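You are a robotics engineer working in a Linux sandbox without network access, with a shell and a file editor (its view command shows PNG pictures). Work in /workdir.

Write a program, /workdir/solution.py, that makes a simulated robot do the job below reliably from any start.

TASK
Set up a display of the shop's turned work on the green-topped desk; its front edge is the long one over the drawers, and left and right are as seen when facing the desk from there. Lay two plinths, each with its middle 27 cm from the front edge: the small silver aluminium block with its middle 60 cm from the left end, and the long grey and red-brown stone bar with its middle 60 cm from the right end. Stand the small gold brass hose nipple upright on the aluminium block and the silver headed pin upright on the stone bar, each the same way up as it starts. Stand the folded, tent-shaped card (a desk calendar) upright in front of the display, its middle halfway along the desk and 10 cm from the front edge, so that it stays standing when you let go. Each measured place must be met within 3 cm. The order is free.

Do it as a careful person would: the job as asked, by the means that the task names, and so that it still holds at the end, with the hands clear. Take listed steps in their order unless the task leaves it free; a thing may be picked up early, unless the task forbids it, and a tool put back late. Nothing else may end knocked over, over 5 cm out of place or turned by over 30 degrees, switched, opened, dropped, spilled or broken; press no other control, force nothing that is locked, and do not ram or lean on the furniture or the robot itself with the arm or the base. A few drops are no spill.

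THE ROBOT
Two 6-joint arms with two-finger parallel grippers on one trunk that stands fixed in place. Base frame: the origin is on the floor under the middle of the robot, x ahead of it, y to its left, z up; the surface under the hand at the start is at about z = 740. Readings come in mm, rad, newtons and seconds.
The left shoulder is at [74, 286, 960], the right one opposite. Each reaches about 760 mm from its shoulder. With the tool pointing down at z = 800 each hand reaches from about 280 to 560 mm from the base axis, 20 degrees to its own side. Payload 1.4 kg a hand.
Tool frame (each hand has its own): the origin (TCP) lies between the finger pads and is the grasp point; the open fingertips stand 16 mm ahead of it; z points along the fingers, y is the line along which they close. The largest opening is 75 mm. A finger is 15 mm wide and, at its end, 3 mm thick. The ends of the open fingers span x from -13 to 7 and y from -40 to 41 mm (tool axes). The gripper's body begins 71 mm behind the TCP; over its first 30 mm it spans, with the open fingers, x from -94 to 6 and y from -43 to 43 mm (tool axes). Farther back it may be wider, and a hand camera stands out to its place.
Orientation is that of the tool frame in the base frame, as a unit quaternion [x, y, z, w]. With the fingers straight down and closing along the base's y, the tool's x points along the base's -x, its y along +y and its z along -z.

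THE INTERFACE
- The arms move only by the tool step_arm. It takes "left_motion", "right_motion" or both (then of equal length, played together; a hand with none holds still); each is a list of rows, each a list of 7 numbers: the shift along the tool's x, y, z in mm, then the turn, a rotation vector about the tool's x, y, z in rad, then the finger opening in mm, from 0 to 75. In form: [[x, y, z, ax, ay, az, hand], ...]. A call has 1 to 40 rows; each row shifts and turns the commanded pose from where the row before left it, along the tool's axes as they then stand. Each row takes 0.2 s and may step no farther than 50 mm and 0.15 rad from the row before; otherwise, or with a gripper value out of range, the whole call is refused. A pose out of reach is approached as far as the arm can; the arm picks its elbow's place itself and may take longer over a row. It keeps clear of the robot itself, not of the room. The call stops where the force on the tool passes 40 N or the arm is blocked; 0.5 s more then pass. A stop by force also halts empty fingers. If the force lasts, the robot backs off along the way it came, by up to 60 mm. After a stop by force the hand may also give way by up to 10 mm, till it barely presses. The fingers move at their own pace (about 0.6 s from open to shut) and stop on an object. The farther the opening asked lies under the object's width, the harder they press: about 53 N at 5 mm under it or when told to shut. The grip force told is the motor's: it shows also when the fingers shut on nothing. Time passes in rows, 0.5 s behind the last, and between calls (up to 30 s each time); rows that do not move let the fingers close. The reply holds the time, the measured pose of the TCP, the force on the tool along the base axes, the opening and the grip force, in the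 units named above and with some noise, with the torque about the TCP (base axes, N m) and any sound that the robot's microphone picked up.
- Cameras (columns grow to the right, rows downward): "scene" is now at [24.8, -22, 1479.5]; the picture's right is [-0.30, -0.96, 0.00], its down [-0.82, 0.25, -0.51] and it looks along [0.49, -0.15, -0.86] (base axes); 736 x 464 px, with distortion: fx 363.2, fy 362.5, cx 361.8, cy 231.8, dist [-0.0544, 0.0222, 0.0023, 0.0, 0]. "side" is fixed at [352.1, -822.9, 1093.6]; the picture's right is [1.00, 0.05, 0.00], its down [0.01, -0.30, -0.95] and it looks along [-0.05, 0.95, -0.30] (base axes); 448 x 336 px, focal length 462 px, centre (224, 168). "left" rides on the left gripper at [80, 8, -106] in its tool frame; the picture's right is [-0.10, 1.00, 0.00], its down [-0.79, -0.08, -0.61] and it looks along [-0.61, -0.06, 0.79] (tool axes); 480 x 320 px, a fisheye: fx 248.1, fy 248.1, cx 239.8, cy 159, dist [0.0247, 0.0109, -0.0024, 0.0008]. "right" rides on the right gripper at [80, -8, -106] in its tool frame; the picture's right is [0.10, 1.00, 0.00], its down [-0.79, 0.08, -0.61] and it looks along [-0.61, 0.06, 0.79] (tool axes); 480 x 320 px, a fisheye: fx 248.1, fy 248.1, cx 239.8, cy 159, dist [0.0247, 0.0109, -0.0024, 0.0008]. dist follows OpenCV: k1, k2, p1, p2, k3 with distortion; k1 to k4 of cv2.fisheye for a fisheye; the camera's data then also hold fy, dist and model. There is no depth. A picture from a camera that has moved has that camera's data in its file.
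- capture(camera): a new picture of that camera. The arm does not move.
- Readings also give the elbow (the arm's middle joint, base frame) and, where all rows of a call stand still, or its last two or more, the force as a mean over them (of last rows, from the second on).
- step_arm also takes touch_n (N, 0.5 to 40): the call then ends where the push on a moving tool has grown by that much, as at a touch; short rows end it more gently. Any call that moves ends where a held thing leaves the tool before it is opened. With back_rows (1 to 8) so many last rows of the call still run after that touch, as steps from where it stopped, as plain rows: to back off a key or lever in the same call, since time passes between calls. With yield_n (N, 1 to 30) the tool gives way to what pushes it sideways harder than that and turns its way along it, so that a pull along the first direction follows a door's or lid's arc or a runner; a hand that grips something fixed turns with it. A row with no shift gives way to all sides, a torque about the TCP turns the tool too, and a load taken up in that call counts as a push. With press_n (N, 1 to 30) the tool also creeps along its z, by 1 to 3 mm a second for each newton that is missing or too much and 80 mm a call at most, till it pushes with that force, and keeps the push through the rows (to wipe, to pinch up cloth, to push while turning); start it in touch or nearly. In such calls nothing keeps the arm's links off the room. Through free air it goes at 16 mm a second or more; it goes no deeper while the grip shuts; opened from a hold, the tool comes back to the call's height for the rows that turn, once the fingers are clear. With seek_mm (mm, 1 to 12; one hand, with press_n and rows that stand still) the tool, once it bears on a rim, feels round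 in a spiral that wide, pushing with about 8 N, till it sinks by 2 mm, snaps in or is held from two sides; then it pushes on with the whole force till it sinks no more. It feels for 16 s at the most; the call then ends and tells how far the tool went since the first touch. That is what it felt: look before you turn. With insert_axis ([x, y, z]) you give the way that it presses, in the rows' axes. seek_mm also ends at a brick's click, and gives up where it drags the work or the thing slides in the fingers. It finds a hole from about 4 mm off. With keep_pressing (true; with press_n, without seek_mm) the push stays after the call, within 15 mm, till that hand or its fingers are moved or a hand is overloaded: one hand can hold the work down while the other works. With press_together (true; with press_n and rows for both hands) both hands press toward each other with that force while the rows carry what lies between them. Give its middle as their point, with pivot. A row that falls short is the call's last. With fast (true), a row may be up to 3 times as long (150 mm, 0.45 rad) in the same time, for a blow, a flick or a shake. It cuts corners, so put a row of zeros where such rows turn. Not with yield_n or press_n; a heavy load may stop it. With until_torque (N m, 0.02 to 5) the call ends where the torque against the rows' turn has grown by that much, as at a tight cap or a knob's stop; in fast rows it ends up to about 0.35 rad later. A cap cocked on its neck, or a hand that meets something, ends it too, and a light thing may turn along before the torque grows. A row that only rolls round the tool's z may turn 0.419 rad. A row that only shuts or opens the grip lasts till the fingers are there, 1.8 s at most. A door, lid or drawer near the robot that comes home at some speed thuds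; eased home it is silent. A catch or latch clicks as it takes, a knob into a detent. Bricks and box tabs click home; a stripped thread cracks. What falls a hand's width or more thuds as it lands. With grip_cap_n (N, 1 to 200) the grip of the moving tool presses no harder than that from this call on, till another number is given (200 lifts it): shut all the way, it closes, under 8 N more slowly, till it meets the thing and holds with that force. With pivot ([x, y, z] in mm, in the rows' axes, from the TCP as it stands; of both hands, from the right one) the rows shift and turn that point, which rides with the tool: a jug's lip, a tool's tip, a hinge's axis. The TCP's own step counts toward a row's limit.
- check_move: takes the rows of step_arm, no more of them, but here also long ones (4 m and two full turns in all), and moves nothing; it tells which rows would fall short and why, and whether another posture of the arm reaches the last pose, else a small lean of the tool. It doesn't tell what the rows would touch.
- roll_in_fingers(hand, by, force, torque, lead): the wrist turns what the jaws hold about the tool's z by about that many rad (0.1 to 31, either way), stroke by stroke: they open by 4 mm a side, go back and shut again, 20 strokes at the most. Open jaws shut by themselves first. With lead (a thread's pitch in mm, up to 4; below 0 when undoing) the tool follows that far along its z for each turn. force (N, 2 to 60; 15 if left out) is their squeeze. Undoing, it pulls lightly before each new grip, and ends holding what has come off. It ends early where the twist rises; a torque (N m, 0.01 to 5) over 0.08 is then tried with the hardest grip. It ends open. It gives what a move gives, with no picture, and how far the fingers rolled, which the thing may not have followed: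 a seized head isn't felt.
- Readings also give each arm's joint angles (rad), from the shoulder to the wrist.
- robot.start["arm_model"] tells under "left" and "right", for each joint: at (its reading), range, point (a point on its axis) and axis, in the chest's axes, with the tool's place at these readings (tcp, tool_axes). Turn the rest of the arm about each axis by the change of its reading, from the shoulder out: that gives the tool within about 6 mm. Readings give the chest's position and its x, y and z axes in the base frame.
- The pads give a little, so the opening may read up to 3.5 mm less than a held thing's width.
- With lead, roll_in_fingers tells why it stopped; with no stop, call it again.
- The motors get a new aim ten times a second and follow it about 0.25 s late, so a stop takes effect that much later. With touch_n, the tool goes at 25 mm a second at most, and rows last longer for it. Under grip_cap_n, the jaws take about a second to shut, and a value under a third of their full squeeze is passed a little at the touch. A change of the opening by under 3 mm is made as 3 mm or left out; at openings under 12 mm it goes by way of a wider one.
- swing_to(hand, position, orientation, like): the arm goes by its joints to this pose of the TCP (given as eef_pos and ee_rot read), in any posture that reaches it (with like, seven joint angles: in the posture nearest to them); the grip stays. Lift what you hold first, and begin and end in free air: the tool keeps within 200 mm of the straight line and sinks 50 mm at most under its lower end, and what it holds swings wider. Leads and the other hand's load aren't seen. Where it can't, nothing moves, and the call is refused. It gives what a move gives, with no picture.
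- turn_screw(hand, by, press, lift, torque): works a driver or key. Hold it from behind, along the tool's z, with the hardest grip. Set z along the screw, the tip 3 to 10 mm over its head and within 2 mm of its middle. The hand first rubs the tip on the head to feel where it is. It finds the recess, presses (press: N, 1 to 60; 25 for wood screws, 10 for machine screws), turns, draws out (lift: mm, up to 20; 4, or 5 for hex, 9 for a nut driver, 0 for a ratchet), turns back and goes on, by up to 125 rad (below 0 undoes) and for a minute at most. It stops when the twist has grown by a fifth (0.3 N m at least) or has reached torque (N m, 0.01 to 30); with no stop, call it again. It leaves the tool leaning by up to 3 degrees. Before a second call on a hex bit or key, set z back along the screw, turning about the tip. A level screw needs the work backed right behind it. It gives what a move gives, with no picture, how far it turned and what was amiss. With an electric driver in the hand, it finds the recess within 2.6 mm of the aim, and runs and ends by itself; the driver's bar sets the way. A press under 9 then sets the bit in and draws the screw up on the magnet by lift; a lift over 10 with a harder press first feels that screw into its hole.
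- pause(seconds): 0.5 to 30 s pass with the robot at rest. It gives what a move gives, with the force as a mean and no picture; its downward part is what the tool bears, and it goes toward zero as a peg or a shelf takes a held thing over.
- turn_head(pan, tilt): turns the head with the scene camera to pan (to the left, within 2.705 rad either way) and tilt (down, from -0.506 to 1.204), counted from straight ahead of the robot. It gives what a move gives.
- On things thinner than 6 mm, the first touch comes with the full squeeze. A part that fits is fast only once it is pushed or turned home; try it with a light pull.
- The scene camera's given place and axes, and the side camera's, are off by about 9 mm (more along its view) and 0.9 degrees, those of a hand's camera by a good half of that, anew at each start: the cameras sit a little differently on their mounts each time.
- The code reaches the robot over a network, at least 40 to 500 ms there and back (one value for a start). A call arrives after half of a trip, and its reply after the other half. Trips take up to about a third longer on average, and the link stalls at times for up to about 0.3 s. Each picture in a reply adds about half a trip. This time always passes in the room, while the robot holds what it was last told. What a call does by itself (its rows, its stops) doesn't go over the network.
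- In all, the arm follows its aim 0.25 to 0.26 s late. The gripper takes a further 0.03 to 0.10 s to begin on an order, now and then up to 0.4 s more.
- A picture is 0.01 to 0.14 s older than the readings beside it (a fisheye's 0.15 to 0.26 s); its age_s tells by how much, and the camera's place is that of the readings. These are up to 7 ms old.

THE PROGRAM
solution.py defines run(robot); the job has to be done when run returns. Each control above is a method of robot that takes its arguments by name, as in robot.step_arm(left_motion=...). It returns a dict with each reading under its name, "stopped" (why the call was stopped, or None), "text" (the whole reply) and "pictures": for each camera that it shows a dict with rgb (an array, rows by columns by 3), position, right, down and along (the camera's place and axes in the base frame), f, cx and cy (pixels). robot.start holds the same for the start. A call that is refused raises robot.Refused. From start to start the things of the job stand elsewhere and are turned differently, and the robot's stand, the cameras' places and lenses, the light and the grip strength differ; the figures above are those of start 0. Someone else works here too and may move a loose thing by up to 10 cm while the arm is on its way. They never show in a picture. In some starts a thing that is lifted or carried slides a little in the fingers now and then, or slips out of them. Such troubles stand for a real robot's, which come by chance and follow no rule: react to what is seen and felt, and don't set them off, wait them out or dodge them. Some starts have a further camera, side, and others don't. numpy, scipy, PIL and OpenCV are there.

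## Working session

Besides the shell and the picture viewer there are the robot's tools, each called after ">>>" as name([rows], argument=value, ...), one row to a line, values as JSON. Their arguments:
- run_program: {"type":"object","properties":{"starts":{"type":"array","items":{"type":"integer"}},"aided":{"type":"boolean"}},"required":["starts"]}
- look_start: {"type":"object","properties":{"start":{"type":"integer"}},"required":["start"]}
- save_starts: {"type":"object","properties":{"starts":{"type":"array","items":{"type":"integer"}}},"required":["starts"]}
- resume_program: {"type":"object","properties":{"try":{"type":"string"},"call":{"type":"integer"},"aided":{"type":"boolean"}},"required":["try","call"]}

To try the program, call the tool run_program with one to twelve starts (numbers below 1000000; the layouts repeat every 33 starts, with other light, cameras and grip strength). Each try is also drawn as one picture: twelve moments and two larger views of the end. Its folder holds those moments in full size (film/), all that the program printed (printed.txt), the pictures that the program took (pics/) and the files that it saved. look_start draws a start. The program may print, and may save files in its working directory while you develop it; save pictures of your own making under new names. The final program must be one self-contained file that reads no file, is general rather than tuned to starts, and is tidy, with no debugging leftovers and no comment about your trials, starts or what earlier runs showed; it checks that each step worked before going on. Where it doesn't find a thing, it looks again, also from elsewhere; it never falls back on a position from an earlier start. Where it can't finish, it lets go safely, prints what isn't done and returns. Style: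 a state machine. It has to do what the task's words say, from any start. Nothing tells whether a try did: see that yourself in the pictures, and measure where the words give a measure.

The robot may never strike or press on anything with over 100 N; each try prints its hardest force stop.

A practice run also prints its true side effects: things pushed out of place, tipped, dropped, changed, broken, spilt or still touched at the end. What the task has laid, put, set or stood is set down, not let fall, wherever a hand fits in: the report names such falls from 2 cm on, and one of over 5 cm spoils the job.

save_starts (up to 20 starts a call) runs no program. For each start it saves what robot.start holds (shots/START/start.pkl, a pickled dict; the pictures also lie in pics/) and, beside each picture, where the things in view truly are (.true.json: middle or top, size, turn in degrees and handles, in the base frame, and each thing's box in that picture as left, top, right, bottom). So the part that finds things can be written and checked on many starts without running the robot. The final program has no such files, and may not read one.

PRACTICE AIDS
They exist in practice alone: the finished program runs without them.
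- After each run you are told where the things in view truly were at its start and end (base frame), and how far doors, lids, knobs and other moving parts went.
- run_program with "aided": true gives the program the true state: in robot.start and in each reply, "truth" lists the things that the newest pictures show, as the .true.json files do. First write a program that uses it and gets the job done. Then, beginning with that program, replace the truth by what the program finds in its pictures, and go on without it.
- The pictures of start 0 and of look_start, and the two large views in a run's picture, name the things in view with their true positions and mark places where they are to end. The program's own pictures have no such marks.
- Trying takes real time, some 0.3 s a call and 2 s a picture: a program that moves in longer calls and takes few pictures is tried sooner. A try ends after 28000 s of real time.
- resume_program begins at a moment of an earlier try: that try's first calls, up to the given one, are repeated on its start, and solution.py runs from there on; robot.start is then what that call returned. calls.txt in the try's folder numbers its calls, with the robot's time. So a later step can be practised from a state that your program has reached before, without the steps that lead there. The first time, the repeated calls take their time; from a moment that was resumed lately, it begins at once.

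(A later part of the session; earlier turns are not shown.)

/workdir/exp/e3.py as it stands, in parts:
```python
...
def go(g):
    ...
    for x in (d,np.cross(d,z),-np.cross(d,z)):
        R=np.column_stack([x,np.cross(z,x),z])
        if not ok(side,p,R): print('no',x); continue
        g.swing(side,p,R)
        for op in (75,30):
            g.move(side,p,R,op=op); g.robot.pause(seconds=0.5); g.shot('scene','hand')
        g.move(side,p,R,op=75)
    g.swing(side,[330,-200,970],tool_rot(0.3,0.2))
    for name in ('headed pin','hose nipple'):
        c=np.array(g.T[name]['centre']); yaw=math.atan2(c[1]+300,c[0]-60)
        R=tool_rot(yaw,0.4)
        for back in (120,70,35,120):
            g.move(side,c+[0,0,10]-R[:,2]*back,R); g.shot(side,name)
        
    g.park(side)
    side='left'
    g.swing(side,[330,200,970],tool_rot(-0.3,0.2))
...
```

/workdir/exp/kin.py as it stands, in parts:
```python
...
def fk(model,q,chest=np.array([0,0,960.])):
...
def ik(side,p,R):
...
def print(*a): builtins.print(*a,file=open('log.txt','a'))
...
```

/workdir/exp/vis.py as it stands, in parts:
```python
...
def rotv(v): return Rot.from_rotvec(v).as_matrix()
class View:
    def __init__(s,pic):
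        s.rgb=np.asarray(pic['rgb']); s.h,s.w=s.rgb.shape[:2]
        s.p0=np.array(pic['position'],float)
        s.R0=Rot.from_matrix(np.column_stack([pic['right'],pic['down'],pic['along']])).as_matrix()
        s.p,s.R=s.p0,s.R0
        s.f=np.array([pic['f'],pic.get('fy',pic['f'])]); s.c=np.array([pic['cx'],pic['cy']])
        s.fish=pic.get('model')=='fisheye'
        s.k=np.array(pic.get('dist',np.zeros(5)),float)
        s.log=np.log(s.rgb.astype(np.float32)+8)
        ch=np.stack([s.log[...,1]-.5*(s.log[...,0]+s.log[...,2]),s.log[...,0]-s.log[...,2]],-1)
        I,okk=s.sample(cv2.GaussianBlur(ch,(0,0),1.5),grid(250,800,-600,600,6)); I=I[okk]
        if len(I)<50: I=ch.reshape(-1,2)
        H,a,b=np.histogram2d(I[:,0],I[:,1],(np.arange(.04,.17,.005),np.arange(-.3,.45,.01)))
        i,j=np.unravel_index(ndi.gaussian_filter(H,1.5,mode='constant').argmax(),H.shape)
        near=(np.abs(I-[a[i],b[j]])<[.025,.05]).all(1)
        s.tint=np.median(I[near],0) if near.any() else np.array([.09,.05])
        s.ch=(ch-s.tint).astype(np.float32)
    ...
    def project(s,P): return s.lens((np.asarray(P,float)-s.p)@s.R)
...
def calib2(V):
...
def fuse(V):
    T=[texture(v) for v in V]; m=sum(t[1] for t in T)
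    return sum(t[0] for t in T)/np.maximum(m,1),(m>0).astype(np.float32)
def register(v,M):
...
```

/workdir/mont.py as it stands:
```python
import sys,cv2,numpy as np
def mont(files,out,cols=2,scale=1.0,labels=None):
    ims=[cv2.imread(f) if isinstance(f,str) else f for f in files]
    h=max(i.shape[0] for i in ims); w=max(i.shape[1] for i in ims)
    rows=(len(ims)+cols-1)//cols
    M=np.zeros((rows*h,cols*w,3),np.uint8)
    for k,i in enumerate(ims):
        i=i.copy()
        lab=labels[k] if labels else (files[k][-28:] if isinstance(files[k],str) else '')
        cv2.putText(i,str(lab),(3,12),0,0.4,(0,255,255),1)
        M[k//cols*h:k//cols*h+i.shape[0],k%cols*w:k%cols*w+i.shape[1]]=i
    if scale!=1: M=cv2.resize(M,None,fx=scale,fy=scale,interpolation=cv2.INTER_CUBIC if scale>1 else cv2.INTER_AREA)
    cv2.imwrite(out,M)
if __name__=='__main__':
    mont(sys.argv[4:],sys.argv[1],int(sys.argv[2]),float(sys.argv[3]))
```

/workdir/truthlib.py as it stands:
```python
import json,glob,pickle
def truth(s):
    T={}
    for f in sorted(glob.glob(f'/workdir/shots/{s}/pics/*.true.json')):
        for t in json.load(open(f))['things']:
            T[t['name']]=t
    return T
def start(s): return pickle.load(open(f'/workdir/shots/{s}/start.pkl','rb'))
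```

View /workdir/tmp/a.png

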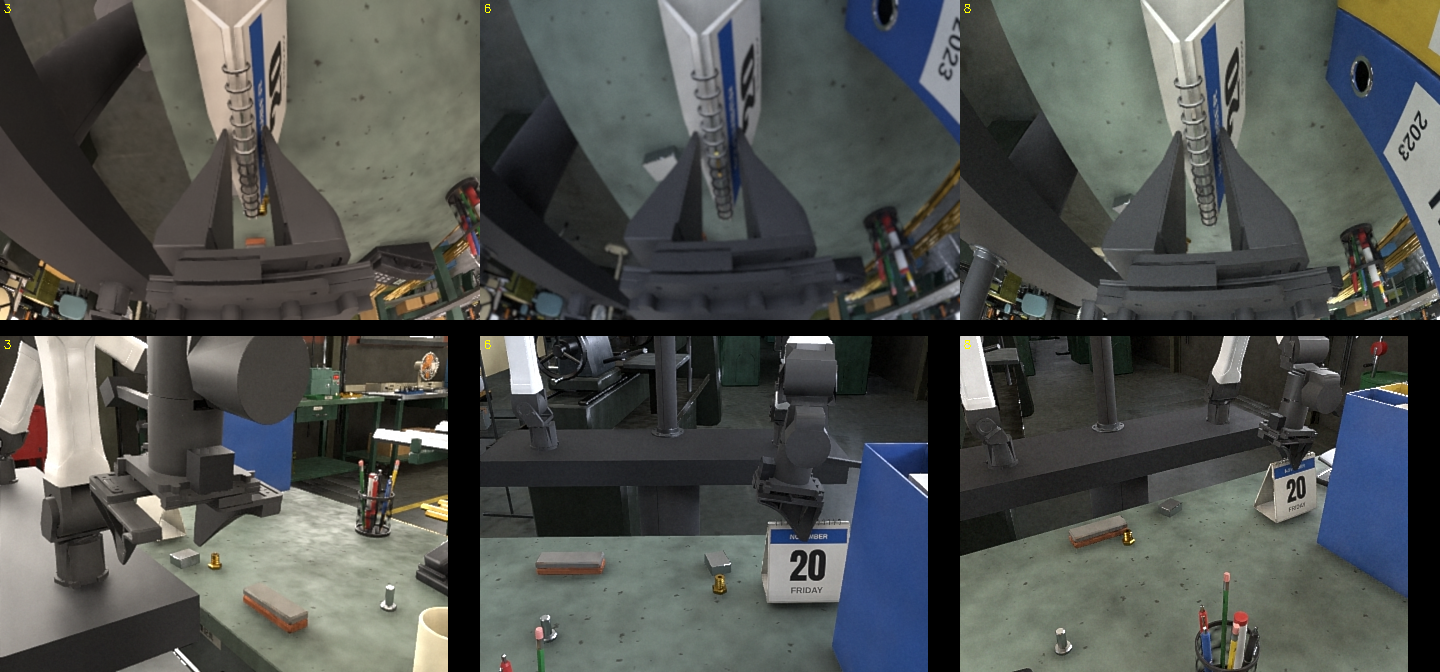

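```bash
cd /workdir; cat > tmp/t.py <<'E'
import sys,pickle,time; sys.path[:0]=['/workdir','/workdir/exp']
import kin
from vis import *
from truthlib import *
np.set_printoptions(precision=1,suppress=True,linewidth=170)
for s in range(3):
    L=pickle.load(open(f'runs/004_start{s}/log.pkl','rb'))
    V=[View(l['pic']) for l in L if l['tag']=='survey']; calib2(V); M=fuse(V)
    for side in ('left','right'):
        m=start(s)['arm_model'][side]; D=[]
        for l in L:
            if l['cam']==side and l['tag']=='cal':
                v=View(l['pic']); q=register(v,M)
                p=np.array(l['r'][side+'_eef_pos']); R=Rot.from_quat(l['r'][side+'_ee_rot']).as_matrix()
                j,_=kin.ik(side,p,R)
                D.append((np.insert(j,2,0),R.T@(v.p0-p),R.T@v.R0,v.p,v.R))
        def res(x):
            r=[]
            for q,c,Rc,p,R in D:
                tp,tR,_,_=kin.fk(m,q+np.insert(x[:6],2,0))
                r+=[tp+tR@(c+x[6:9])-p,Rot.from_matrix(tR@rotv(x[9:12])@Rc@R.T).as_rotvec()*200]
            return np.concatenate(r+[x[:6]/.05,x[6:9]/4,x[9:]/.008])
        o=least_squares(res,np.zeros(12)); r=o.fun[:-12].reshape(-1,6)
        print(s,side,np.degrees(o.x[:6]),o.x[6:9],np.degrees(o.x[9:]),'rms',r.std(0),'max',np.abs(r).max(0))
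print(D[0][1],D[0][2].round(4).tolist())
# bench: ortho views at assumed height
from mont import mont
ims=[]
for s in (0,1):
    L=pickle.load(open(f'runs/004_start{s}/log.pkl','rb'))
    V=[View(l['pic']) for l in L if l['tag']=='survey']; calib2(V)
for s in (0,23,7):
  for c in ('side','scene'):
    v=View(start(s)['pictures'][c]); I=(255*(v.rgb/255.)**.6).astype(np.uint8)[...,::-1].copy()
    for z in (890,810):
        C=np.array([[-110,-550,z],[150,-550,z],[150,550,z],[-110,550,z],[-110,-550,z]])
        P=np.concatenate([np.linspace(a,b,30) for a,b in zip(C,C[1:])])
        for u in v.project(P): cv2.circle(I,tuple(int(a) for a in u.clip(-999,999)),1,(0,0,255))
    ims.append(I[-336:,:736] if c=='scene' else I)
cv2.imwrite('tmp/a.png',np.vstack([np.hstack(ims[i:i+2]) for i in (0,2,4)]))
E
python3 tmp/t.py
```

```text
0 left [-1.6  0.8 -1.4  2.6 -1.5  1.7] [ 5.7 -0.1 -7.3] [ 0.5  0.8 -0. ] rms [1.9 2.1 2.3 1.2 1.  0.8] max [3.9 3.4 6.2 2.4 1.7 1.3]
0 right [ 0.9  0.1  0.4 -0.9  2.4 -1.2] [0.7 2.2 0.2] [-0.1  0.1 -0.1] rms [0.8 0.7 0.3 0.6 0.5 0.6] max [1.1 2.1 0.5 1.1 0.9 0.8]
1 left [ 0.4  0.9 -0.8  0.6  2.2 -0.8] [ 1.5 -1.5 -2. ] [-0.1  0.6  0.1] rms [1.3 1.1 1.5 0.8 0.6 0.7] max [3.1 2.4 3.9 1.5 1.3 1. ]
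1 right [ 0.2  1.2 -1.4  1.2  1.7 -5.2] [ 2.3 -0.5 -1.5] [ 0.4  0.5 -0.1] rms [1.4 1.6 2.1 1.1 0.7 0.6] max [3.9 3.2 5.6 2.2 1.5 1. ]
2 left [-0.6  1.1 -1.6  1.9  0.8  0.9] [ 2.   2.6 -3. ] [ 0.4  0.5 -0.1] rms [1.2 1.6 1.9 1.2 0.8 0.7] max [2.7 2.4 5.  2.4 1.3 1. ]
2 right [-0.4  0.6 -0.2 -0.  -0.   1.1] [-4.2  2.2  3.6] [-0.1  0.1 -0. ] rms [0.5 0.8 0.7 0.6 0.5 0.7] max [1.  1.7 1.8 1.  0.7 1. ]
[  78.8   -8.2 -105.9] [[0.1001, -0.7867, -0.6092], [0.995, 0.0802, 0.06], [0.0017, -0.6121, 0.7908]]
```

View /workdir/tmp/a.png

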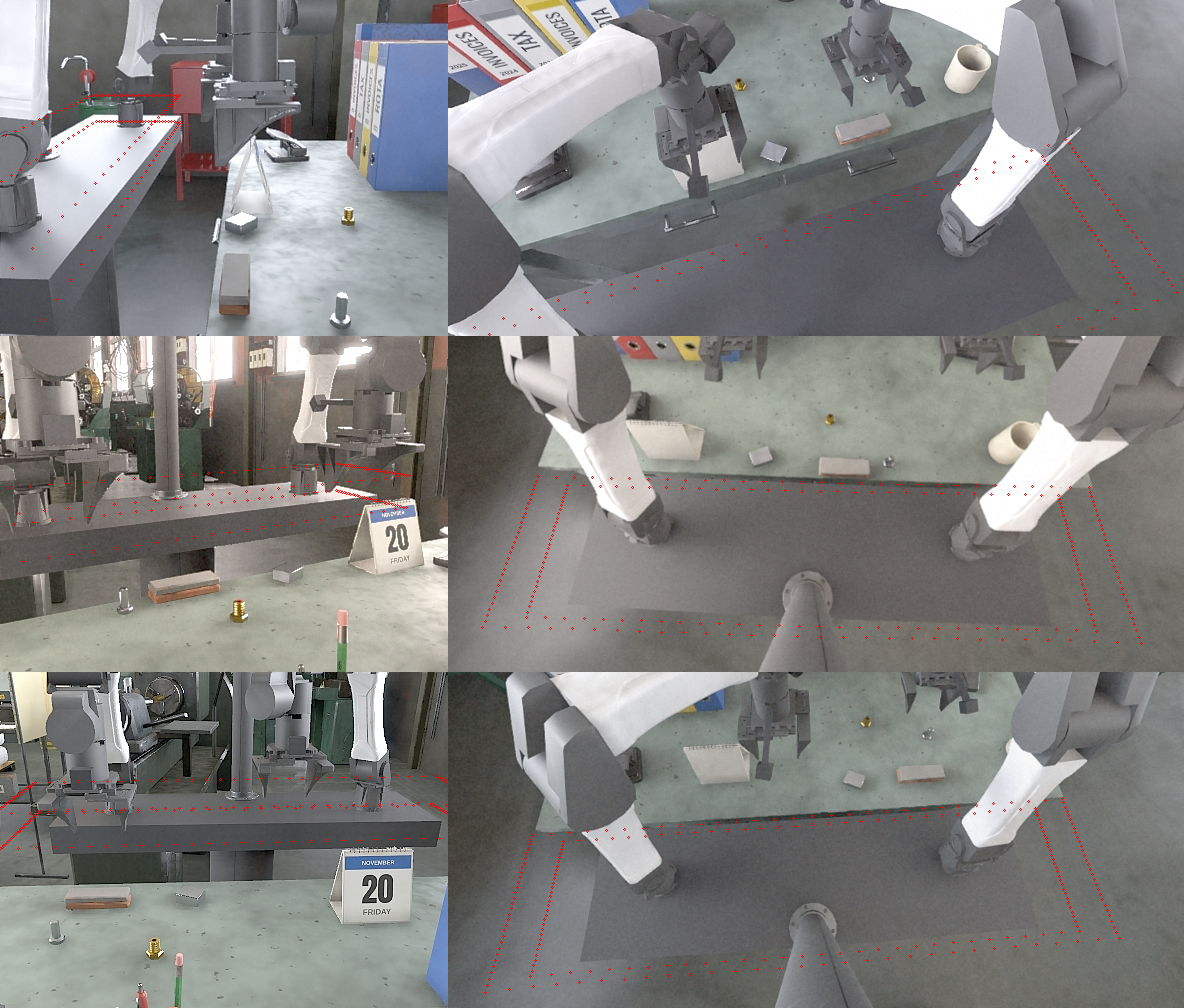

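```bash
cd /workdir; cat > tmp/t.py <<'E'
import sys,pickle,time; sys.path[:0]=['/workdir','/workdir/exp']
from vis import *
from truthlib import *
from mont import mont
np.set_printoptions(precision=1,suppress=True,linewidth=170)
L=pickle.load(open(f'runs/005_start7/log.pkl','rb'))
V=[View(l['pic']) for l in L if l['tag']=='survey']; calib2(V); M=fuse(V)
ims=[]
def ring(r,z,n=40,a0=0): a=np.arange(n+1)*2*np.pi/n+a0; return np.c_[r*np.cos(a),r*np.sin(a),np.full(n+1,z)]
def draw(v,c,curves,S=6,w=40):
    u=v.project(c).round().astype(int)-w
    I=cv2.warpAffine((255*(v.rgb/255.)**.7).astype(np.uint8)[...,::-1],np.array([[S,0,-u[0]*S],[0,S,-u[1]*S]],float),(2*w*S,2*w*S),flags=cv2.INTER_CUBIC)
    for C in curves: cv2.polylines(I,[((v.project(C)-u)*S).astype(np.int32)],False,(0,0,255))
    return I
for i in (10,14,16):
    l=L[i]; v=View(l['pic']); print(register(v,M)); t=l['T'][l['tag'] if i<16 else 'desk calendar']; c=np.array(t['centre']); b=np.r_[c[:2],740]; a=np.radians(t['yaw'])
    if i==10: cv=[ring(13,0),ring(13,6),ring(7,6),ring(7,40)]
    elif i==14: cv=[ring(13.9,0,6,a),ring(13.9,8,6,a),ring(8.5,8),ring(8,30)]
    else:
        P=np.array([[-42,65,0],[-4,65,125],[4,65,125],[42,65,0],[-42,65,0],[-42,-65,0],[-4,-65,125],[4,-65,125],[42,-65,0],[42,65,0]])
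        cv=[np.concatenate([np.linspace(a,b,10) for a,b in zip(P,P[1:])])]
    ims.append(draw(v,c,[x+b for x in cv],*((6,40) if i<16 else (2,120))))
# fingers
tips={}
for side in ('left','right'):
    A=[]
    for s in range(33):
        d=start(s); v=View(d['pictures'][side]); A.append(v.ch[...,0])
        p=np.array(d[side+'_eef_pos']); R=Rot.from_quat(d[side+'_ee_rot']).as_matrix()
        tips.setdefault(side,[]).append(np.r_[R.T@(v.p-p),(R.T@v.R).ravel()*100])
    print(side,np.mean(tips[side],0).round(2).tolist(),np.std(tips[side],0))
    v.rgb=cv2.cvtColor((200+np.median(A,0)*1600).clip(0,255).astype(np.uint8),8)
    cv=[]
    for sg in (1,-1):
        for z,x0,t in ((16,-2,3),(0,-14,7),(-20,-34,14),(-50,-70,30)):
            cv.append(p+np.array([[7,sg*37.5,z],[7,sg*(37.5+t),z],[x0,sg*(37.5+t),z],[x0,sg*37.5,z],[7,sg*37.5,z]])@R.T)
    ims.append(draw(v,p-R[:,2]*10,cv,2,120))
ims.append(draw(v,p+R[:,1]*40,cv,6,40))
mont(ims,'tmp/a.png',3)
E
python3 tmp/t.py
```

```text
(423, np.int64(363), np.float64(0.6214652108515418), np.float64(0.7709963917732239))
(375, np.int64(325), np.float64(0.46559602843291176), np.float64(0.7903567552566528))
(613, np.int64(597), np.float64(0.31440179817698016), np.float64(0.8083450794219971))
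left [78.24, 7.28, -106.17, -9.72, -78.7, -60.93, 99.53, -7.68, -5.96, 0.01, -61.22, 79.07] [0.2 0.2 0.3 0.1 0.1 0.1 0.  0.1 0.1 0.1 0.1 0.1]
right [78.88, -8.42, -105.63, 9.74, -78.71, -60.91, 99.52, 7.7, 5.97, -0.01, -61.2, 79.09] [0.8 0.2 1.  0.1 0.1 0.1 0.  0.1 0.1 0.1 0.1 0.1]
```

View /workdir/tmp/a.png

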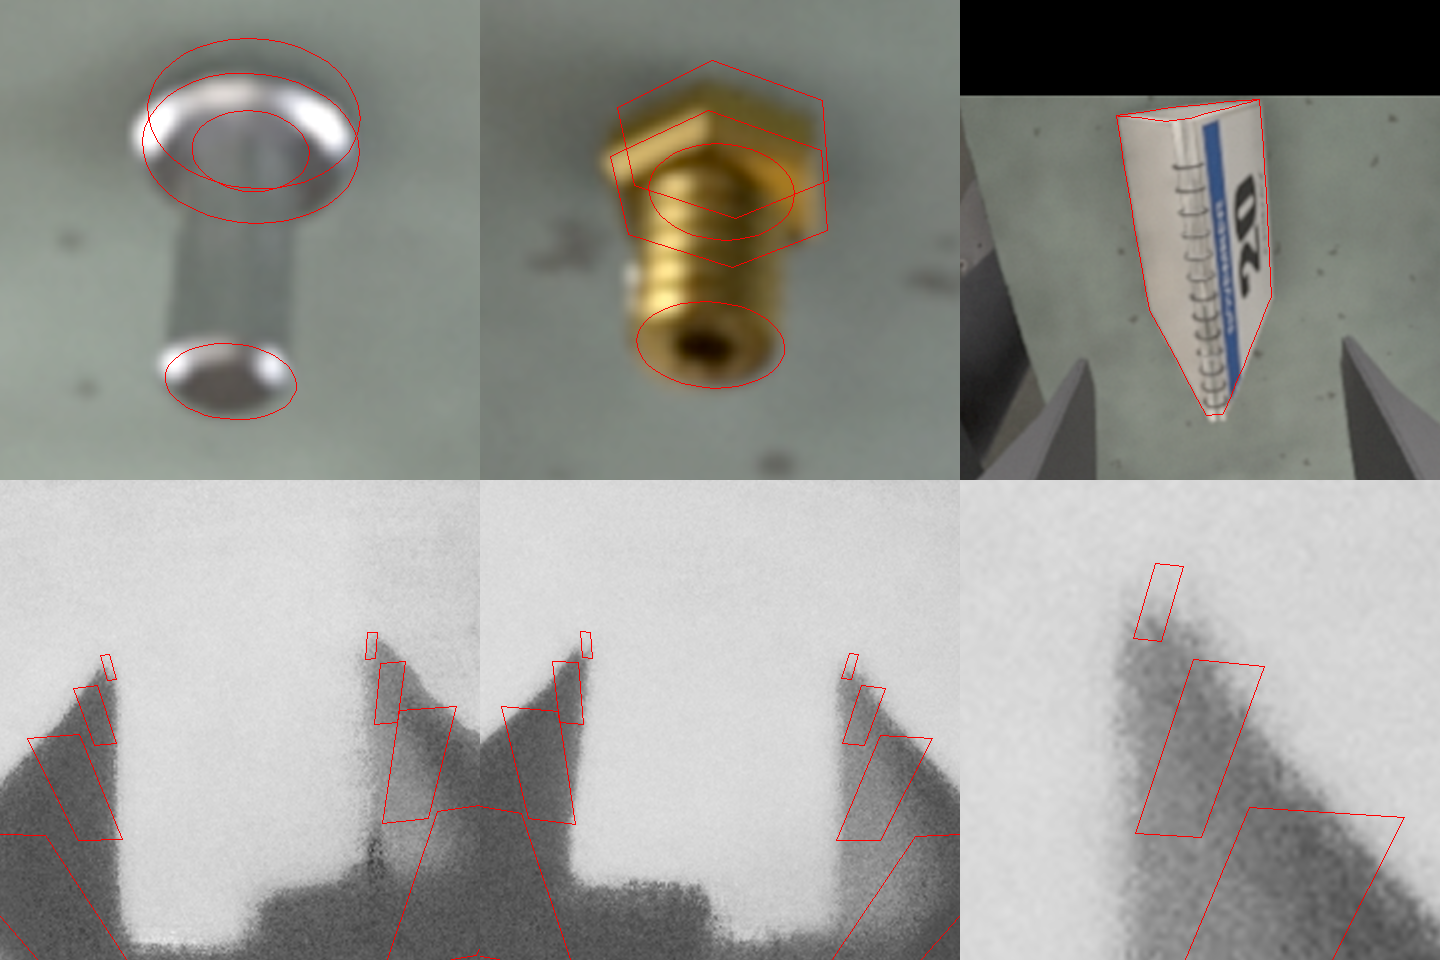

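```bash
cd /workdir; mkdir -p src; cat > src/a_base.py <<'E'
"""Set up a display of turned work on the green-topped desk.

The head camera maps the desk's speckled top, measures its edges and finds the things on it.
The hand cameras are located on that map, which tells where the fingers truly are. A state
machine moves one thing at a time and looks at the whole desk again after every move, until
each thing is seen in its place. Lengths are in mm, angles in rad, poses are 4 x 4 matrices.
"""

import itertools
import math
from dataclasses import dataclass, replace
from enum import Enum, auto
from functools import cached_property

import cv2
import numpy as np
from scipy import ndimage
from scipy.optimize import least_squares
from scipy.spatial import ConvexHull
from scipy.spatial.transform import Rotation

DESK_Z = 740.0
X, Y, Z = 0, 1, 2
UP = np.array([0.0, 0.0, 1.0])


# ---------------------------------------------------------------- geometry

def shift(offset):
    offset = np.asarray(offset, float)
    pose = np.tile(np.eye(4), offset.shape[:-1] + (1, 1))
    pose[..., :3, 3] = offset
    return pose


def turn(axis, angle):
    angle = np.asarray(angle, float)
    pose = np.tile(np.eye(4), angle.shape + (1, 1))
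    a, b = (axis + 1) % 3, (axis + 2) % 3
    pose[..., a, a] = pose[..., b, b] = np.cos(angle)
    pose[..., b, a] = np.sin(angle)
    pose[..., a, b] = -np.sin(angle)
    return pose


def motion(step):
    """The pose given by a shift and a rotation vector."""
    pose = shift(step[:3])
    pose[:3, :3] = Rotation.from_rotvec(step[3:]).as_matrix()
    return pose


def step_between(start, end):
    """The shift and rotation vector, in the axes of start, that lead to end."""
    pose = np.linalg.solve(start, end)
    return np.r_[pose[:3, 3], Rotation.from_matrix(pose[:3, :3]).as_rotvec()]


def straight(start, end, pace, turn_pace=0.1):
    """Evenly spaced poses after start, up to and including end."""
    step = step_between(start, end)
    count = int(max(norm(step[:3]) / pace, norm(step[3:]) / turn_pace)) + 1
    return [start @ motion(step * (i + 1) / count) for i in range(count)]


def apply(pose, points):
    return points @ np.swapaxes(pose[..., :3, :3], -1, -2) + pose[..., None, :3, 3]


def norm(vectors):
    return np.linalg.norm(vectors, axis=-1)


def unit(vectors):
    return vectors / (norm(vectors)[..., None] + 1e-12)


def blur(image, sigma):
    return cv2.GaussianBlur(np.asarray(image, np.float32), (0, 0), sigma)


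def box_distance(points, low, high):
    beyond = np.maximum(low - points, points - high)
    return norm(np.maximum(beyond, 0)) + np.minimum(beyond.max(-1), 0)


def rectangle(x0, x1, y0, y1, z):
    return np.array([[x0, y0, z], [x1, y0, z], [x1, y1, z], [x0, y1, z]], float)


def polygon(radius, corners, z):
    angles = np.arange(corners) * math.tau / corners
    return np.c_[radius * np.sin(angles), radius * np.cos(angles), np.full(corners, z)]


class Grid:
    """Square cells on the desk's plane, with rows along x and columns along y."""

    def __init__(self, low, high, cell):
        self.low, self.cell = np.array(low, float), cell
        x, y = np.meshgrid(*(np.arange(a, b, cell) for a, b in zip(low, high)), indexing="ij")
        self.points = np.stack([x, y, np.full(x.shape, DESK_Z)], -1).astype(np.float32)
        self.shape = x.shape


class Solid:
    """A convex body spanned by rings of corners. Shiny upright walls mirror the desk, so they
    show only the share `wall` of their own colour."""

    def __init__(self, *rings, wall=1.0):
        self.wall = wall
        self.corners = np.concatenate(rings)
        self.planes = np.unique(ConvexHull(self.corners).equations.round(5), axis=0)
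        edges = [pair for ring in rings for pair in zip(ring, np.roll(ring, 1, 0))]
        edges += [pair for lower, upper in zip(rings, rings[1:]) for pair in zip(lower, upper)]
        spacing = max(3.0, np.ptp(self.corners, axis=0).max() / 16)
        points, directions = [], []
        for a, b in edges:
            count = max(1, round(norm(b - a) / spacing))
            points += [a + (b - a) * (i + 0.5) / count for i in range(count)]
            directions += [unit(b - a)] * count
        self.edge_points, self.edge_directions = np.array(points), np.array(directions)

    def cast(self, pose, eye, rays):
        """How far each ray goes to meet the body (inf if it misses), and the normal there."""
        normals = self.planes[:, :3] @ pose[:3, :3].T
        slope = rays @ normals.T + 1e-12
        depth = -(normals @ (eye - pose[:3, 3]) + self.planes[:, 3]) / slope
        entries = np.where(slope < 0, depth, -np.inf)
        entry, leave = entries.max(1), np.where(slope > 0, depth, np.inf).min(1)
        return np.where((0 < entry) & (entry < leave), entry, np.inf), normals[entries.argmax(1)]


# ---------------------------------------------------------------- the things of the job

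@dataclass(frozen=True, eq=False)
class Kind:
    """A thing of the job. Its frame has the origin in the middle of its foot and z up."""
    name: str
    solids: tuple
    colour: str
    symmetry: float             # turn about z after which it looks the same
    widths: tuple               # between the fingers, when they close along its y and its x
    hold_height: float          # of the finger pads over its foot
    squeeze: float              # N
    fallen_tilt: float = 0.0    # turn about y when it lies on its side; 0 if it cannot topple
    plinth: "Kind" = None

    @cached_property
    def corners(self):
        return np.concatenate([solid.corners for solid in self.solids])

    @cached_property
    def size(self):
        return np.ptp(self.corners, axis=0)

    @property
    def is_turned(self):
        return self.plinth is not None


BLOCK = Kind(
    "aluminium block",
    (Solid(rectangle(-24, 24, -19, 19, 0), rectangle(-24, 24, -19, 19, 20), wall=0.4),),
    "grey", math.pi, widths=(38, 48), hold_height=14, squeeze=200)
STONE = Kind(
    "stone bar",
    (Solid(rectangle(-60, 60, -20, 20, 0), rectangle(-60, 60, -20, 20, 28)),),
    "grey", math.pi, widths=(40,), hold_height=16, squeeze=200)
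NIPPLE = Kind(
    "hose nipple",
    (Solid(polygon(13.8, 6, 0), polygon(13.8, 6, 8)), Solid(polygon(8, 16, 8), polygon(8, 16, 30))),
    "gold", math.pi / 3, widths=(16,), hold_height=21, squeeze=200, fallen_tilt=1.75, plinth=BLOCK)
PIN = Kind(
    "headed pin",
    (Solid(polygon(13, 24, 0), polygon(13, 24, 6), wall=0.15),
     Solid(polygon(7, 16, 6), polygon(7, 16, 40), wall=0.35)),
    "grey", 0.0, widths=(14,), hold_height=22, squeeze=200, fallen_tilt=1.75, plinth=STONE)
CALENDAR = Kind(
    "desk calendar",
    (Solid(rectangle(-65, 65, -42, 42, 0), rectangle(-65, 65, -4, 4, 127)),),
    "card", math.pi, widths=(23,), hold_height=112, squeeze=18)
KINDS = (BLOCK, STONE, NIPPLE, PIN, CALENDAR)


@dataclass(frozen=True)
class Thing:
    """A kind at rest with its middle over (x, y), on a surface at the height floor."""
    kind: Kind
    x: float
    y: float
    yaw: float = 0.0
    fallen: bool = False
    floor: float = DESK_Z

    @property
    def xy(self):
        return np.array([self.x, self.y])

    @property
    def top(self):
        return self.corners[:, Z].max()

    @property
    def corners(self):
        return apply(self.pose, self.kind.corners)

    @property
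    def bodies(self):
        return [(solid, self.pose) for solid in self.kind.solids]

    @cached_property
    def pose(self):
        rest = turn(Y, self.kind.fallen_tilt * self.fallen) @ shift(-UP * self.kind.size[Z] / 2)
        sunk = apply(rest, self.kind.corners)[:, Z].min()
        return shift([self.x, self.y, self.floor - sunk]) @ turn(Z, self.yaw) @ rest

    def distance(self, points):
        """A lower bound on how far the points are from the thing."""
        local = apply(np.linalg.inv(self.pose), points)
        return np.min([
            np.maximum((local @ solid.planes[:, :3].T + solid.planes[:, 3]).max(-1),
                       box_distance(local, solid.corners.min(0), solid.corners.max(0)))
            for solid in self.kind.solids], axis=0)


E
cat > src/b_view.py <<'E'
# ---------------------------------------------------------------- pictures

DESK_GREEN = 0.095      # log ratio by which the top is greener than a neutral grey
AHEAD = Grid((250, -600), (800, 600), 6)


class View:
    """A picture with its lens and pose. Its colours are measured against the desk's top: grey
    is 0 there and 1 on anything neutral, warm is 0 there and grows toward red."""

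    def __init__(self, picture):
        self.told = shift(picture["position"])
        axes = np.column_stack([picture["right"], picture["down"], picture["along"]])
        self.told[:3, :3] = Rotation.from_matrix(axes).as_matrix()
        self.pose = self.told
        self.focal = np.array([picture["f"], picture.get("fy", picture["f"])], np.float32)
        self.centre = np.array([picture["cx"], picture["cy"]], np.float32)
        self.dist = [float(k) for k in picture.get("dist", np.zeros(5))]
        self.fisheye = picture.get("model") == "fisheye"
        self.screens = []       # bodies of the robot that stand in the picture
        self.fields = {}

        red, green, blue = np.moveaxis(np.log(np.asarray(picture["rgb"], np.float32) + 8), 2, 0)
        self.shade = (red + green + blue) / 3
        hue = np.dstack([green - (red + blue) / 2, red - blue])
        hue -= self.desk_hue(blur(hue, 1.5))
        self.grey, self.warm = -hue[..., 0] / DESK_GREEN, hue[..., 1].copy()

    def desk_hue(self, hue):
        """The commonest greenish hue ahead of the robot."""
        samples, inside = self.sample(hue, AHEAD.points)
        samples = samples[inside] if inside.sum() > 100 else hue.reshape(-1, 2)
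        bins = np.arange(0.04, 0.17, 0.005), np.arange(-0.35, 0.5, 0.01)
        counts = blur(np.histogram2d(*samples.T, bins)[0], 1.5)
        i, j = np.unravel_index(counts.argmax(), counts.shape)
        peak = np.array([bins[0][i], bins[1][j]], np.float32)
        near = (np.abs(samples - peak) < (0.025, 0.05)).all(1)
        return np.median(samples[near], axis=0) if near.any() else peak

    @property
    def eye(self):
        return self.pose[:3, 3]

    @cached_property
    def foreign(self):
        """How unlike the desk's top each pixel is: about 0 on it, 1 or more on other things."""
        sigma = 1.5 if self.fisheye else 1.0
        return np.hypot(blur(self.grey, sigma), blur(self.warm, sigma) / 0.22)

    def cue(self, colour):
        """About 1 where the picture has that colour and 0 on the desk."""
        if colour == "gold":
            return np.clip(self.warm / 0.8, 0, 1) * np.clip(1 - blur(self.grey, 0.7), 0, 1)
        return np.clip(self.grey / (0.75 if colour == "card" else 1), -0.5, 1.2)

    def field(self, colour, sigma):
        if (colour, sigma) not in self.fields:
            self.fields[colour, sigma] = blur(np.dstack([self.cue(colour), self.shade]), sigma)
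        return self.fields[colour, sigma]

    def project(self, points):
        pose = self.pose.astype(np.float32)
        x, y, z = np.moveaxis((np.asarray(points, np.float32) - pose[:3, 3]) @ pose[:3, :3], -1, 0)
        k = self.dist
        if self.fisheye:
            radius = np.hypot(x, y) + 1e-6
            angle = np.minimum(np.arctan2(radius, z), 1.6)
            s = angle * angle
            gain = angle * (1 + s * (k[0] + s * (k[1] + s * (k[2] + s * k[3])))) / radius
            u, v = x * gain, y * gain
        else:
            x, y = (np.clip(a / np.maximum(z, 1e-3), -4, 4) for a in (x, y))
            s = x * x + y * y
            gain = 1 + s * (k[0] + s * (k[1] + s * k[4]))
            u = x * gain + 2 * k[2] * x * y + k[3] * (s + 2 * x * x)
            v = y * gain + 2 * k[3] * x * y + k[2] * (s + 2 * y * y)
        return np.stack([u, v], -1) * self.focal + self.centre

    def contains(self, pixels, margin=1):
        rows, columns = self.shade.shape
        u, v = pixels[..., 0], pixels[..., 1]
        return (margin < u) & (u < columns - 1 - margin) & (margin < v) & (v < rows - 1 - margin)

    def sample(self, image, points, mode=cv2.INTER_LINEAR):
        """The image at a 2-D array of points in space, and which of them it shows."""
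        pixels = self.project(points)
        return cv2.remap(image, pixels, None, mode), self.contains(pixels)

    def rays_to(self, points):
        """Unit rays in the camera's own axes."""
        return unit((points - self.eye) @ self.pose[:3, :3])

    def sharp_at(self, points, limit=6.0):
        """Where a pixel covers less than limit mm of the desk."""
        return norm(points - self.eye) ** 2 < limit * self.focal[0] * (self.eye[Z] - DESK_Z)

    def silhouette(self, bodies, grow=0):
        mask = np.zeros(self.shade.shape, np.uint8)
        for solid, pose in bodies:
            pixels = self.project(apply(pose, np.r_[solid.corners, solid.edge_points]))
            if self.contains(pixels).any():
                cv2.fillConvexPoly(mask, cv2.convexHull(pixels.round().astype(np.int32)), 1)
        return cv2.dilate(mask, np.ones((2 * grow + 1,) * 2, np.uint8)) > 0


def from_above(views, image_of, points, unseen=0.0):
    """The mean over the views of an image of theirs, laid out on the points."""
    total = count = 0
    for view in views:
        values, inside = view.sample(image_of(view), points)
        if view.screens:
            screened = view.silhouette(view.screens, 4).astype(np.float32)
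            inside &= (view.sample(screened, points)[0] == 0) & view.sharp_at(points)
        total, count = total + values * inside, count + inside
    return np.where(count > 0, total / np.maximum(count, 1), unseen).astype(np.float32)


# ---------------------------------------------------------------- the desk

def on_desk(pose, rays):
    """Where rays of a camera at that pose meet the desk's plane."""
    rays = rays @ pose[:3, :3].T
    return pose[:3, 3] + rays * ((DESK_Z - pose[Z, 3]) / rays[:, Z:])


def peak_offset(before, peak, after):
    return (before - after) / (2 * (before + after - 2 * peak) - 1e-9)


class SpeckleMap:
    """The pattern of the desk's top seen from above. Making the head's views agree on it gives
    the error of that camera's mount; matching a hand's view to it gives that camera's pose."""

    grid = Grid((150, -850), (1050, 850), 1.5)

    def __init__(self, head_views):
        self.mount = np.eye(4)
        for search in (20, 4):
            self.fit_mount(head_views, search)
        layers = [self.pattern(view, self.grid.points) for view in head_views]
        cover = sum(valid for _, valid in layers)
        self.image = sum(image for image, _ in layers) / np.maximum(cover, 1)
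        self.valid = np.minimum(cover, 1)

    @staticmethod
    def pattern(view, points):
        shade, inside = view.sample(blur(view.shade, 0.8) if view.fisheye else view.shade,
                                    points, cv2.INTER_CUBIC)
        bare = inside & (view.sample(view.foreign, points)[0] < 0.55) & view.sharp_at(points)
        bare = cv2.morphologyEx(bare.astype(np.uint8), cv2.MORPH_CLOSE, np.ones((5, 5)))
        valid = cv2.erode(bare, np.ones((7, 7))).astype(np.float32)
        fine, coarse = (blur(shade * valid, sigma) / (blur(valid, sigma) + 1e-6)
                        for sigma in (1.2 if view.fisheye else 0.8, 6))
        return (fine - coarse) * valid, valid

    def match(self, points, first, second, search, stride, half=18):
        """Places in the first pattern, and where each is found again in the second."""
        size = 2 * half + 1
        usable = ((cv2.blur(first[1], (size, size)) > 0.65)
                  & (cv2.blur(second[1], (size, size)) > 0.4))
        padded = np.pad(second[0], search)
        here, there = [], []
        for i, j in np.argwhere(usable[half:-half:stride, half:-half:stride]) * stride:
            window = padded[i:i + size + 2 * search, j:j + size + 2 * search]
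            fit = cv2.matchTemplate(window, first[0][i:i + size, j:j + size], cv2.TM_CCORR_NORMED)
            a, b = np.unravel_index(fit.argmax(), fit.shape)
            if fit[a, b] > 0.4 and 0 < min(a, b) and max(a, b) < 2 * search:
                moved = (a - search + peak_offset(*fit[a - 1:a + 2, b]),
                         b - search + peak_offset(*fit[a, b - 1:b + 2]), 0)
                here.append(points[i + half, j + half])
                there.append(here[-1] + np.array(moved) * self.grid.cell)
        return np.reshape(here, (-1, 3)), np.reshape(there, (-1, 3))

    def fit_mount(self, views, search):
        layers = [(view, self.pattern(view, self.grid.points)) for view in views]
        pairs = []
        for (a, first), (b, second) in itertools.combinations(layers, 2):
            here, there = self.match(self.grid.points, first, second, search, 30)
            pairs.append((a.told, a.rays_to(here), b.told, b.rays_to(there)))
        spread = np.array([7.0] * 3 + [0.01] * 3)

        def misfit(error):
            mount = motion(error * spread)
            gaps = [on_desk(a @ mount, p) - on_desk(b @ mount, q) for a, p, b, q in pairs]
            return np.r_[error, np.concatenate(gaps)[:, :2].ravel()]

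        guess = step_between(np.eye(4), self.mount) / spread
        self.mount = motion(least_squares(misfit, guess, loss="cauchy", f_scale=search / 4).x * spread)
        for view in views:
            view.pose = view.told @ self.mount

    def locate(self, view):
        """Correct the pose of a hand's view; tell whether that succeeded."""
        guess = view.pose
        coarse = self.grid.points[::10, ::10]
        shown = np.argwhere(view.contains(view.project(coarse)) & view.sharp_at(coarse))
        if len(shown) < 30:
            return False
        area = tuple(slice(10 * a, 10 * b + 10) for a, b in zip(shown.min(0), shown.max(0)))
        points, known = self.grid.points[area], (self.image[area], self.valid[area])
        stride = int(np.clip(math.sqrt(len(shown)) / 2.5, 6, 18))
        for search, tolerance in ((36, 6.0), (8, 2.0), (3, 1.0)):
            here, there = self.match(points, self.pattern(view, points), known, search, stride)
            if search > 10 and len(here) > 2:
                keep = self.agreeing(view.rays_to(here), view.rays_to(there))
                here, there = here[keep], there[keep]
            if len(here) < 8:
                view.pose = guess
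                return False
            errors = self.fit_pose(view, view.rays_to(here), there, guess, tolerance)
        change = step_between(guess, view.pose)
        if (errors < 2).sum() < max(25, len(errors) / 2) or norm(change[:3]) > 45:
            view.pose = guess
            return False
        return True

    @staticmethod
    def agreeing(rays, wanted):
        """The largest set of matches that a single turn of the camera explains."""
        random = np.random.default_rng(0)
        sets = []
        for _ in range(120):
            pair = random.choice(len(rays), 2, replace=False)
            rotation = Rotation.align_vectors(wanted[pair], rays[pair], weights=(np.inf, 1))[0]
            sets.append(norm(rotation.apply(rays) - wanted) < 0.03)
        return max(sets, key=np.sum)

    @staticmethod
    def fit_pose(view, rays, places, guess, tolerance):
        """Move the view so that the rays meet the places; give the errors left, in pixels."""
        start, spread = view.pose, np.array([10.0] * 3 + [0.05] * 3)

        def misfit(step):
            view.pose = start @ motion(step * spread)
            gaps = (view.rays_to(places) - rays) * view.focal[0]
            return np.r_[(view.eye - guess[:3, 3]) / 10, gaps.ravel()]

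        best = least_squares(misfit, np.zeros(6), loss="cauchy", f_scale=tolerance).x
        return norm(misfit(best)[3:].reshape(-1, 3))


class Desk:
    """The desk's top as a rectangle. Its axes point from the front edge, which faces the robot,
    to the back, and from the right end to the left one."""

    grid = Grid((120, -1000), (1200, 1000), 4)

    def __init__(self, views):
        foreign = from_above(views, lambda view: view.foreign, self.grid.points, unseen=1)
        green = cv2.morphologyEx((foreign < 0.42).astype(np.uint8), cv2.MORPH_OPEN, np.ones((9, 9)))
        labels, count = ndimage.label(green)
        if count == 0:
            raise LookupError("no green top is in view")
        largest = 1 + np.bincount(labels.ravel())[1:].argmax()
        outline = cv2.boxPoints(cv2.minAreaRect(self.grid.points[labels == largest][:, :2].copy()))
        side = outline[1] - outline[0]
        self.yaw = (math.atan2(side[Y], side[X]) + math.pi / 4) % (math.pi / 2) - math.pi / 4
        corners = outline @ self.axes
        self.low, self.high = corners.min(0), corners.max(0)
        if not 1200 < self.length < 1900:
            raise LookupError("the ends of the green top are not in view")
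        self.fit_edges(views)

    @property
    def axes(self):
        return turn(Z, self.yaw)[:2, :2]

    @property
    def length(self):
        return self.high[Y] - self.low[Y]

    def edge(self, views, axis, guess, outward, span):
        """Where the top ends along one axis, near guess, within that span of the other axis."""
        across = guess + outward * np.arange(-30.0, 30.0)
        local = np.stack(np.meshgrid(across, np.arange(*span, 3.0)), -1)
        xy = (local if axis == X else local[..., ::-1]) @ self.axes.T
        points = np.dstack([xy, np.full(xy.shape[:2], DESK_Z)])
        light = from_above(views, lambda view: np.exp(view.shade), points)
        green = 1 - np.minimum(from_above(views, lambda view: view.foreign, points, unseen=1), 1)
        weights = np.maximum(green[:, :15].mean(1) - 0.5, 0) + 1e-6
        light, green = (np.average(a, axis=0, weights=weights) for a in (light, green))
        change = np.abs(np.gradient(light)) / (light[:15].mean() + 1) - 0.25 * np.gradient(green)
        return across[change.argmax()]

    def fit_edges(self, views):
        marks = np.linspace(self.low[Y] + 80, self.high[Y] - 80, 9)
        middles = (marks[1:] + marks[:-1]) / 2
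        fronts = np.array([self.edge(views, X, self.low[X], -1, s) for s in zip(marks, marks[1:])])
        slope = np.median((fronts[4:] - fronts[:4]) / (middles[4:] - middles[:4]))
        self.yaw -= slope
        self.low[X] = np.median(fronts - slope * middles)
        span = self.low[X] + 30, self.low[X] + 330
        self.low[Y] = self.edge(views, Y, self.low[Y], -1, span)
        self.high[Y] = self.edge(views, Y, self.high[Y], 1, span)

    def place(self, from_front, from_right):
        return self.axes @ (self.low + (from_front, from_right))

    def margin(self, points):
        """How far inside the edges the points lie."""
        return -box_distance(points[..., :2] @ self.axes, self.low, self.high)


E
cat > tmp/t.py <<'E'
import sys,pickle,time,glob; sys.path[:0]=['/workdir']
exec(open('src/a_base.py').read()+open('src/b_view.py').read())
np.set_printoptions(precision=1,suppress=True,linewidth=170)
for f in sorted(glob.glob('runs/00[456]*/log.pkl')):
    L=pickle.load(open(f,'rb')); t=time.time()
    V=[View(l['pic']) for l in L if l['tag']=='survey']; t1=time.time()
    M=SpeckleMap(V); t2=time.time(); D=Desk(V); t3=time.time()
    top=np.array(L[0]['T']['order desk top']['top'][:2])
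    H=[View(l['pic']) for l in L if l['cam'] in('left','right')]; t4=time.time()
    okk=[M.locate(v) for v in H]
    print(f[5:15],D.place(270,600)-top-[-55,-100],D.place(270,D.length-600)-top-[-55,100],D.high-D.low,round(np.degrees(D.yaw),2),sum(okk),len(okk),np.array([t1-t,t2-t1,t3-t2,(time.time()-t4)/len(H)]))
E
python3 tmp/t.py
```

```text
004_start0 [0.1 0.5] [-0.1 -1.5] [ 659. 1398.] 0.05 24 24 [0.  1.4 0.  0.3]
004_start1 [0.  1.2] [-0.2 -0.2] [ 655.7 1398.5] 0.07 24 24 [0.  1.3 0.  0.3]
004_start2 [0.5 1.8] [ 0.6 -0.7] [ 646.1 1397.6] -0.05 24 24 [0.  1.3 0.  0.3]
005_start7 [1.1 0.3] [ 1.  -0.4] [ 653.5 1399.3] 0.05 12 12 [0.  1.2 0.  0.3]
006_start3 [0. 1.] [ 0. -1.] [ 653. 1398.] 0.0 10 10 [0.  1.2 0.  0.3]
006_start4 [1.3 0.3] [1.2 0.4] [ 657.  1400.1] 0.03 10 10 [0.  1.2 0.  0.2]
006_start5 [0.7 0.6] [ 0.4 -0.9] [ 657.2 1398.4] 0.11 10 10 [0.  1.3 0.  0.2]
006_start6 [0.5 0.9] [ 0.2 -0.1] [ 658.6 1399. ] 0.09 10 10 [0.  1.3 0.  0.2]
006_start8 [ 0.7 -0.2] [ 0.3 -1.2] [ 654.5 1399. ] 0.09 10 10 [0.  1.2 0.  0.2]
006_start9 [0.8 1.4] [ 0.7 -0.6] [ 658.2 1398. ] 0.05 10 10 [0.  1.3 0.  0.2]
```

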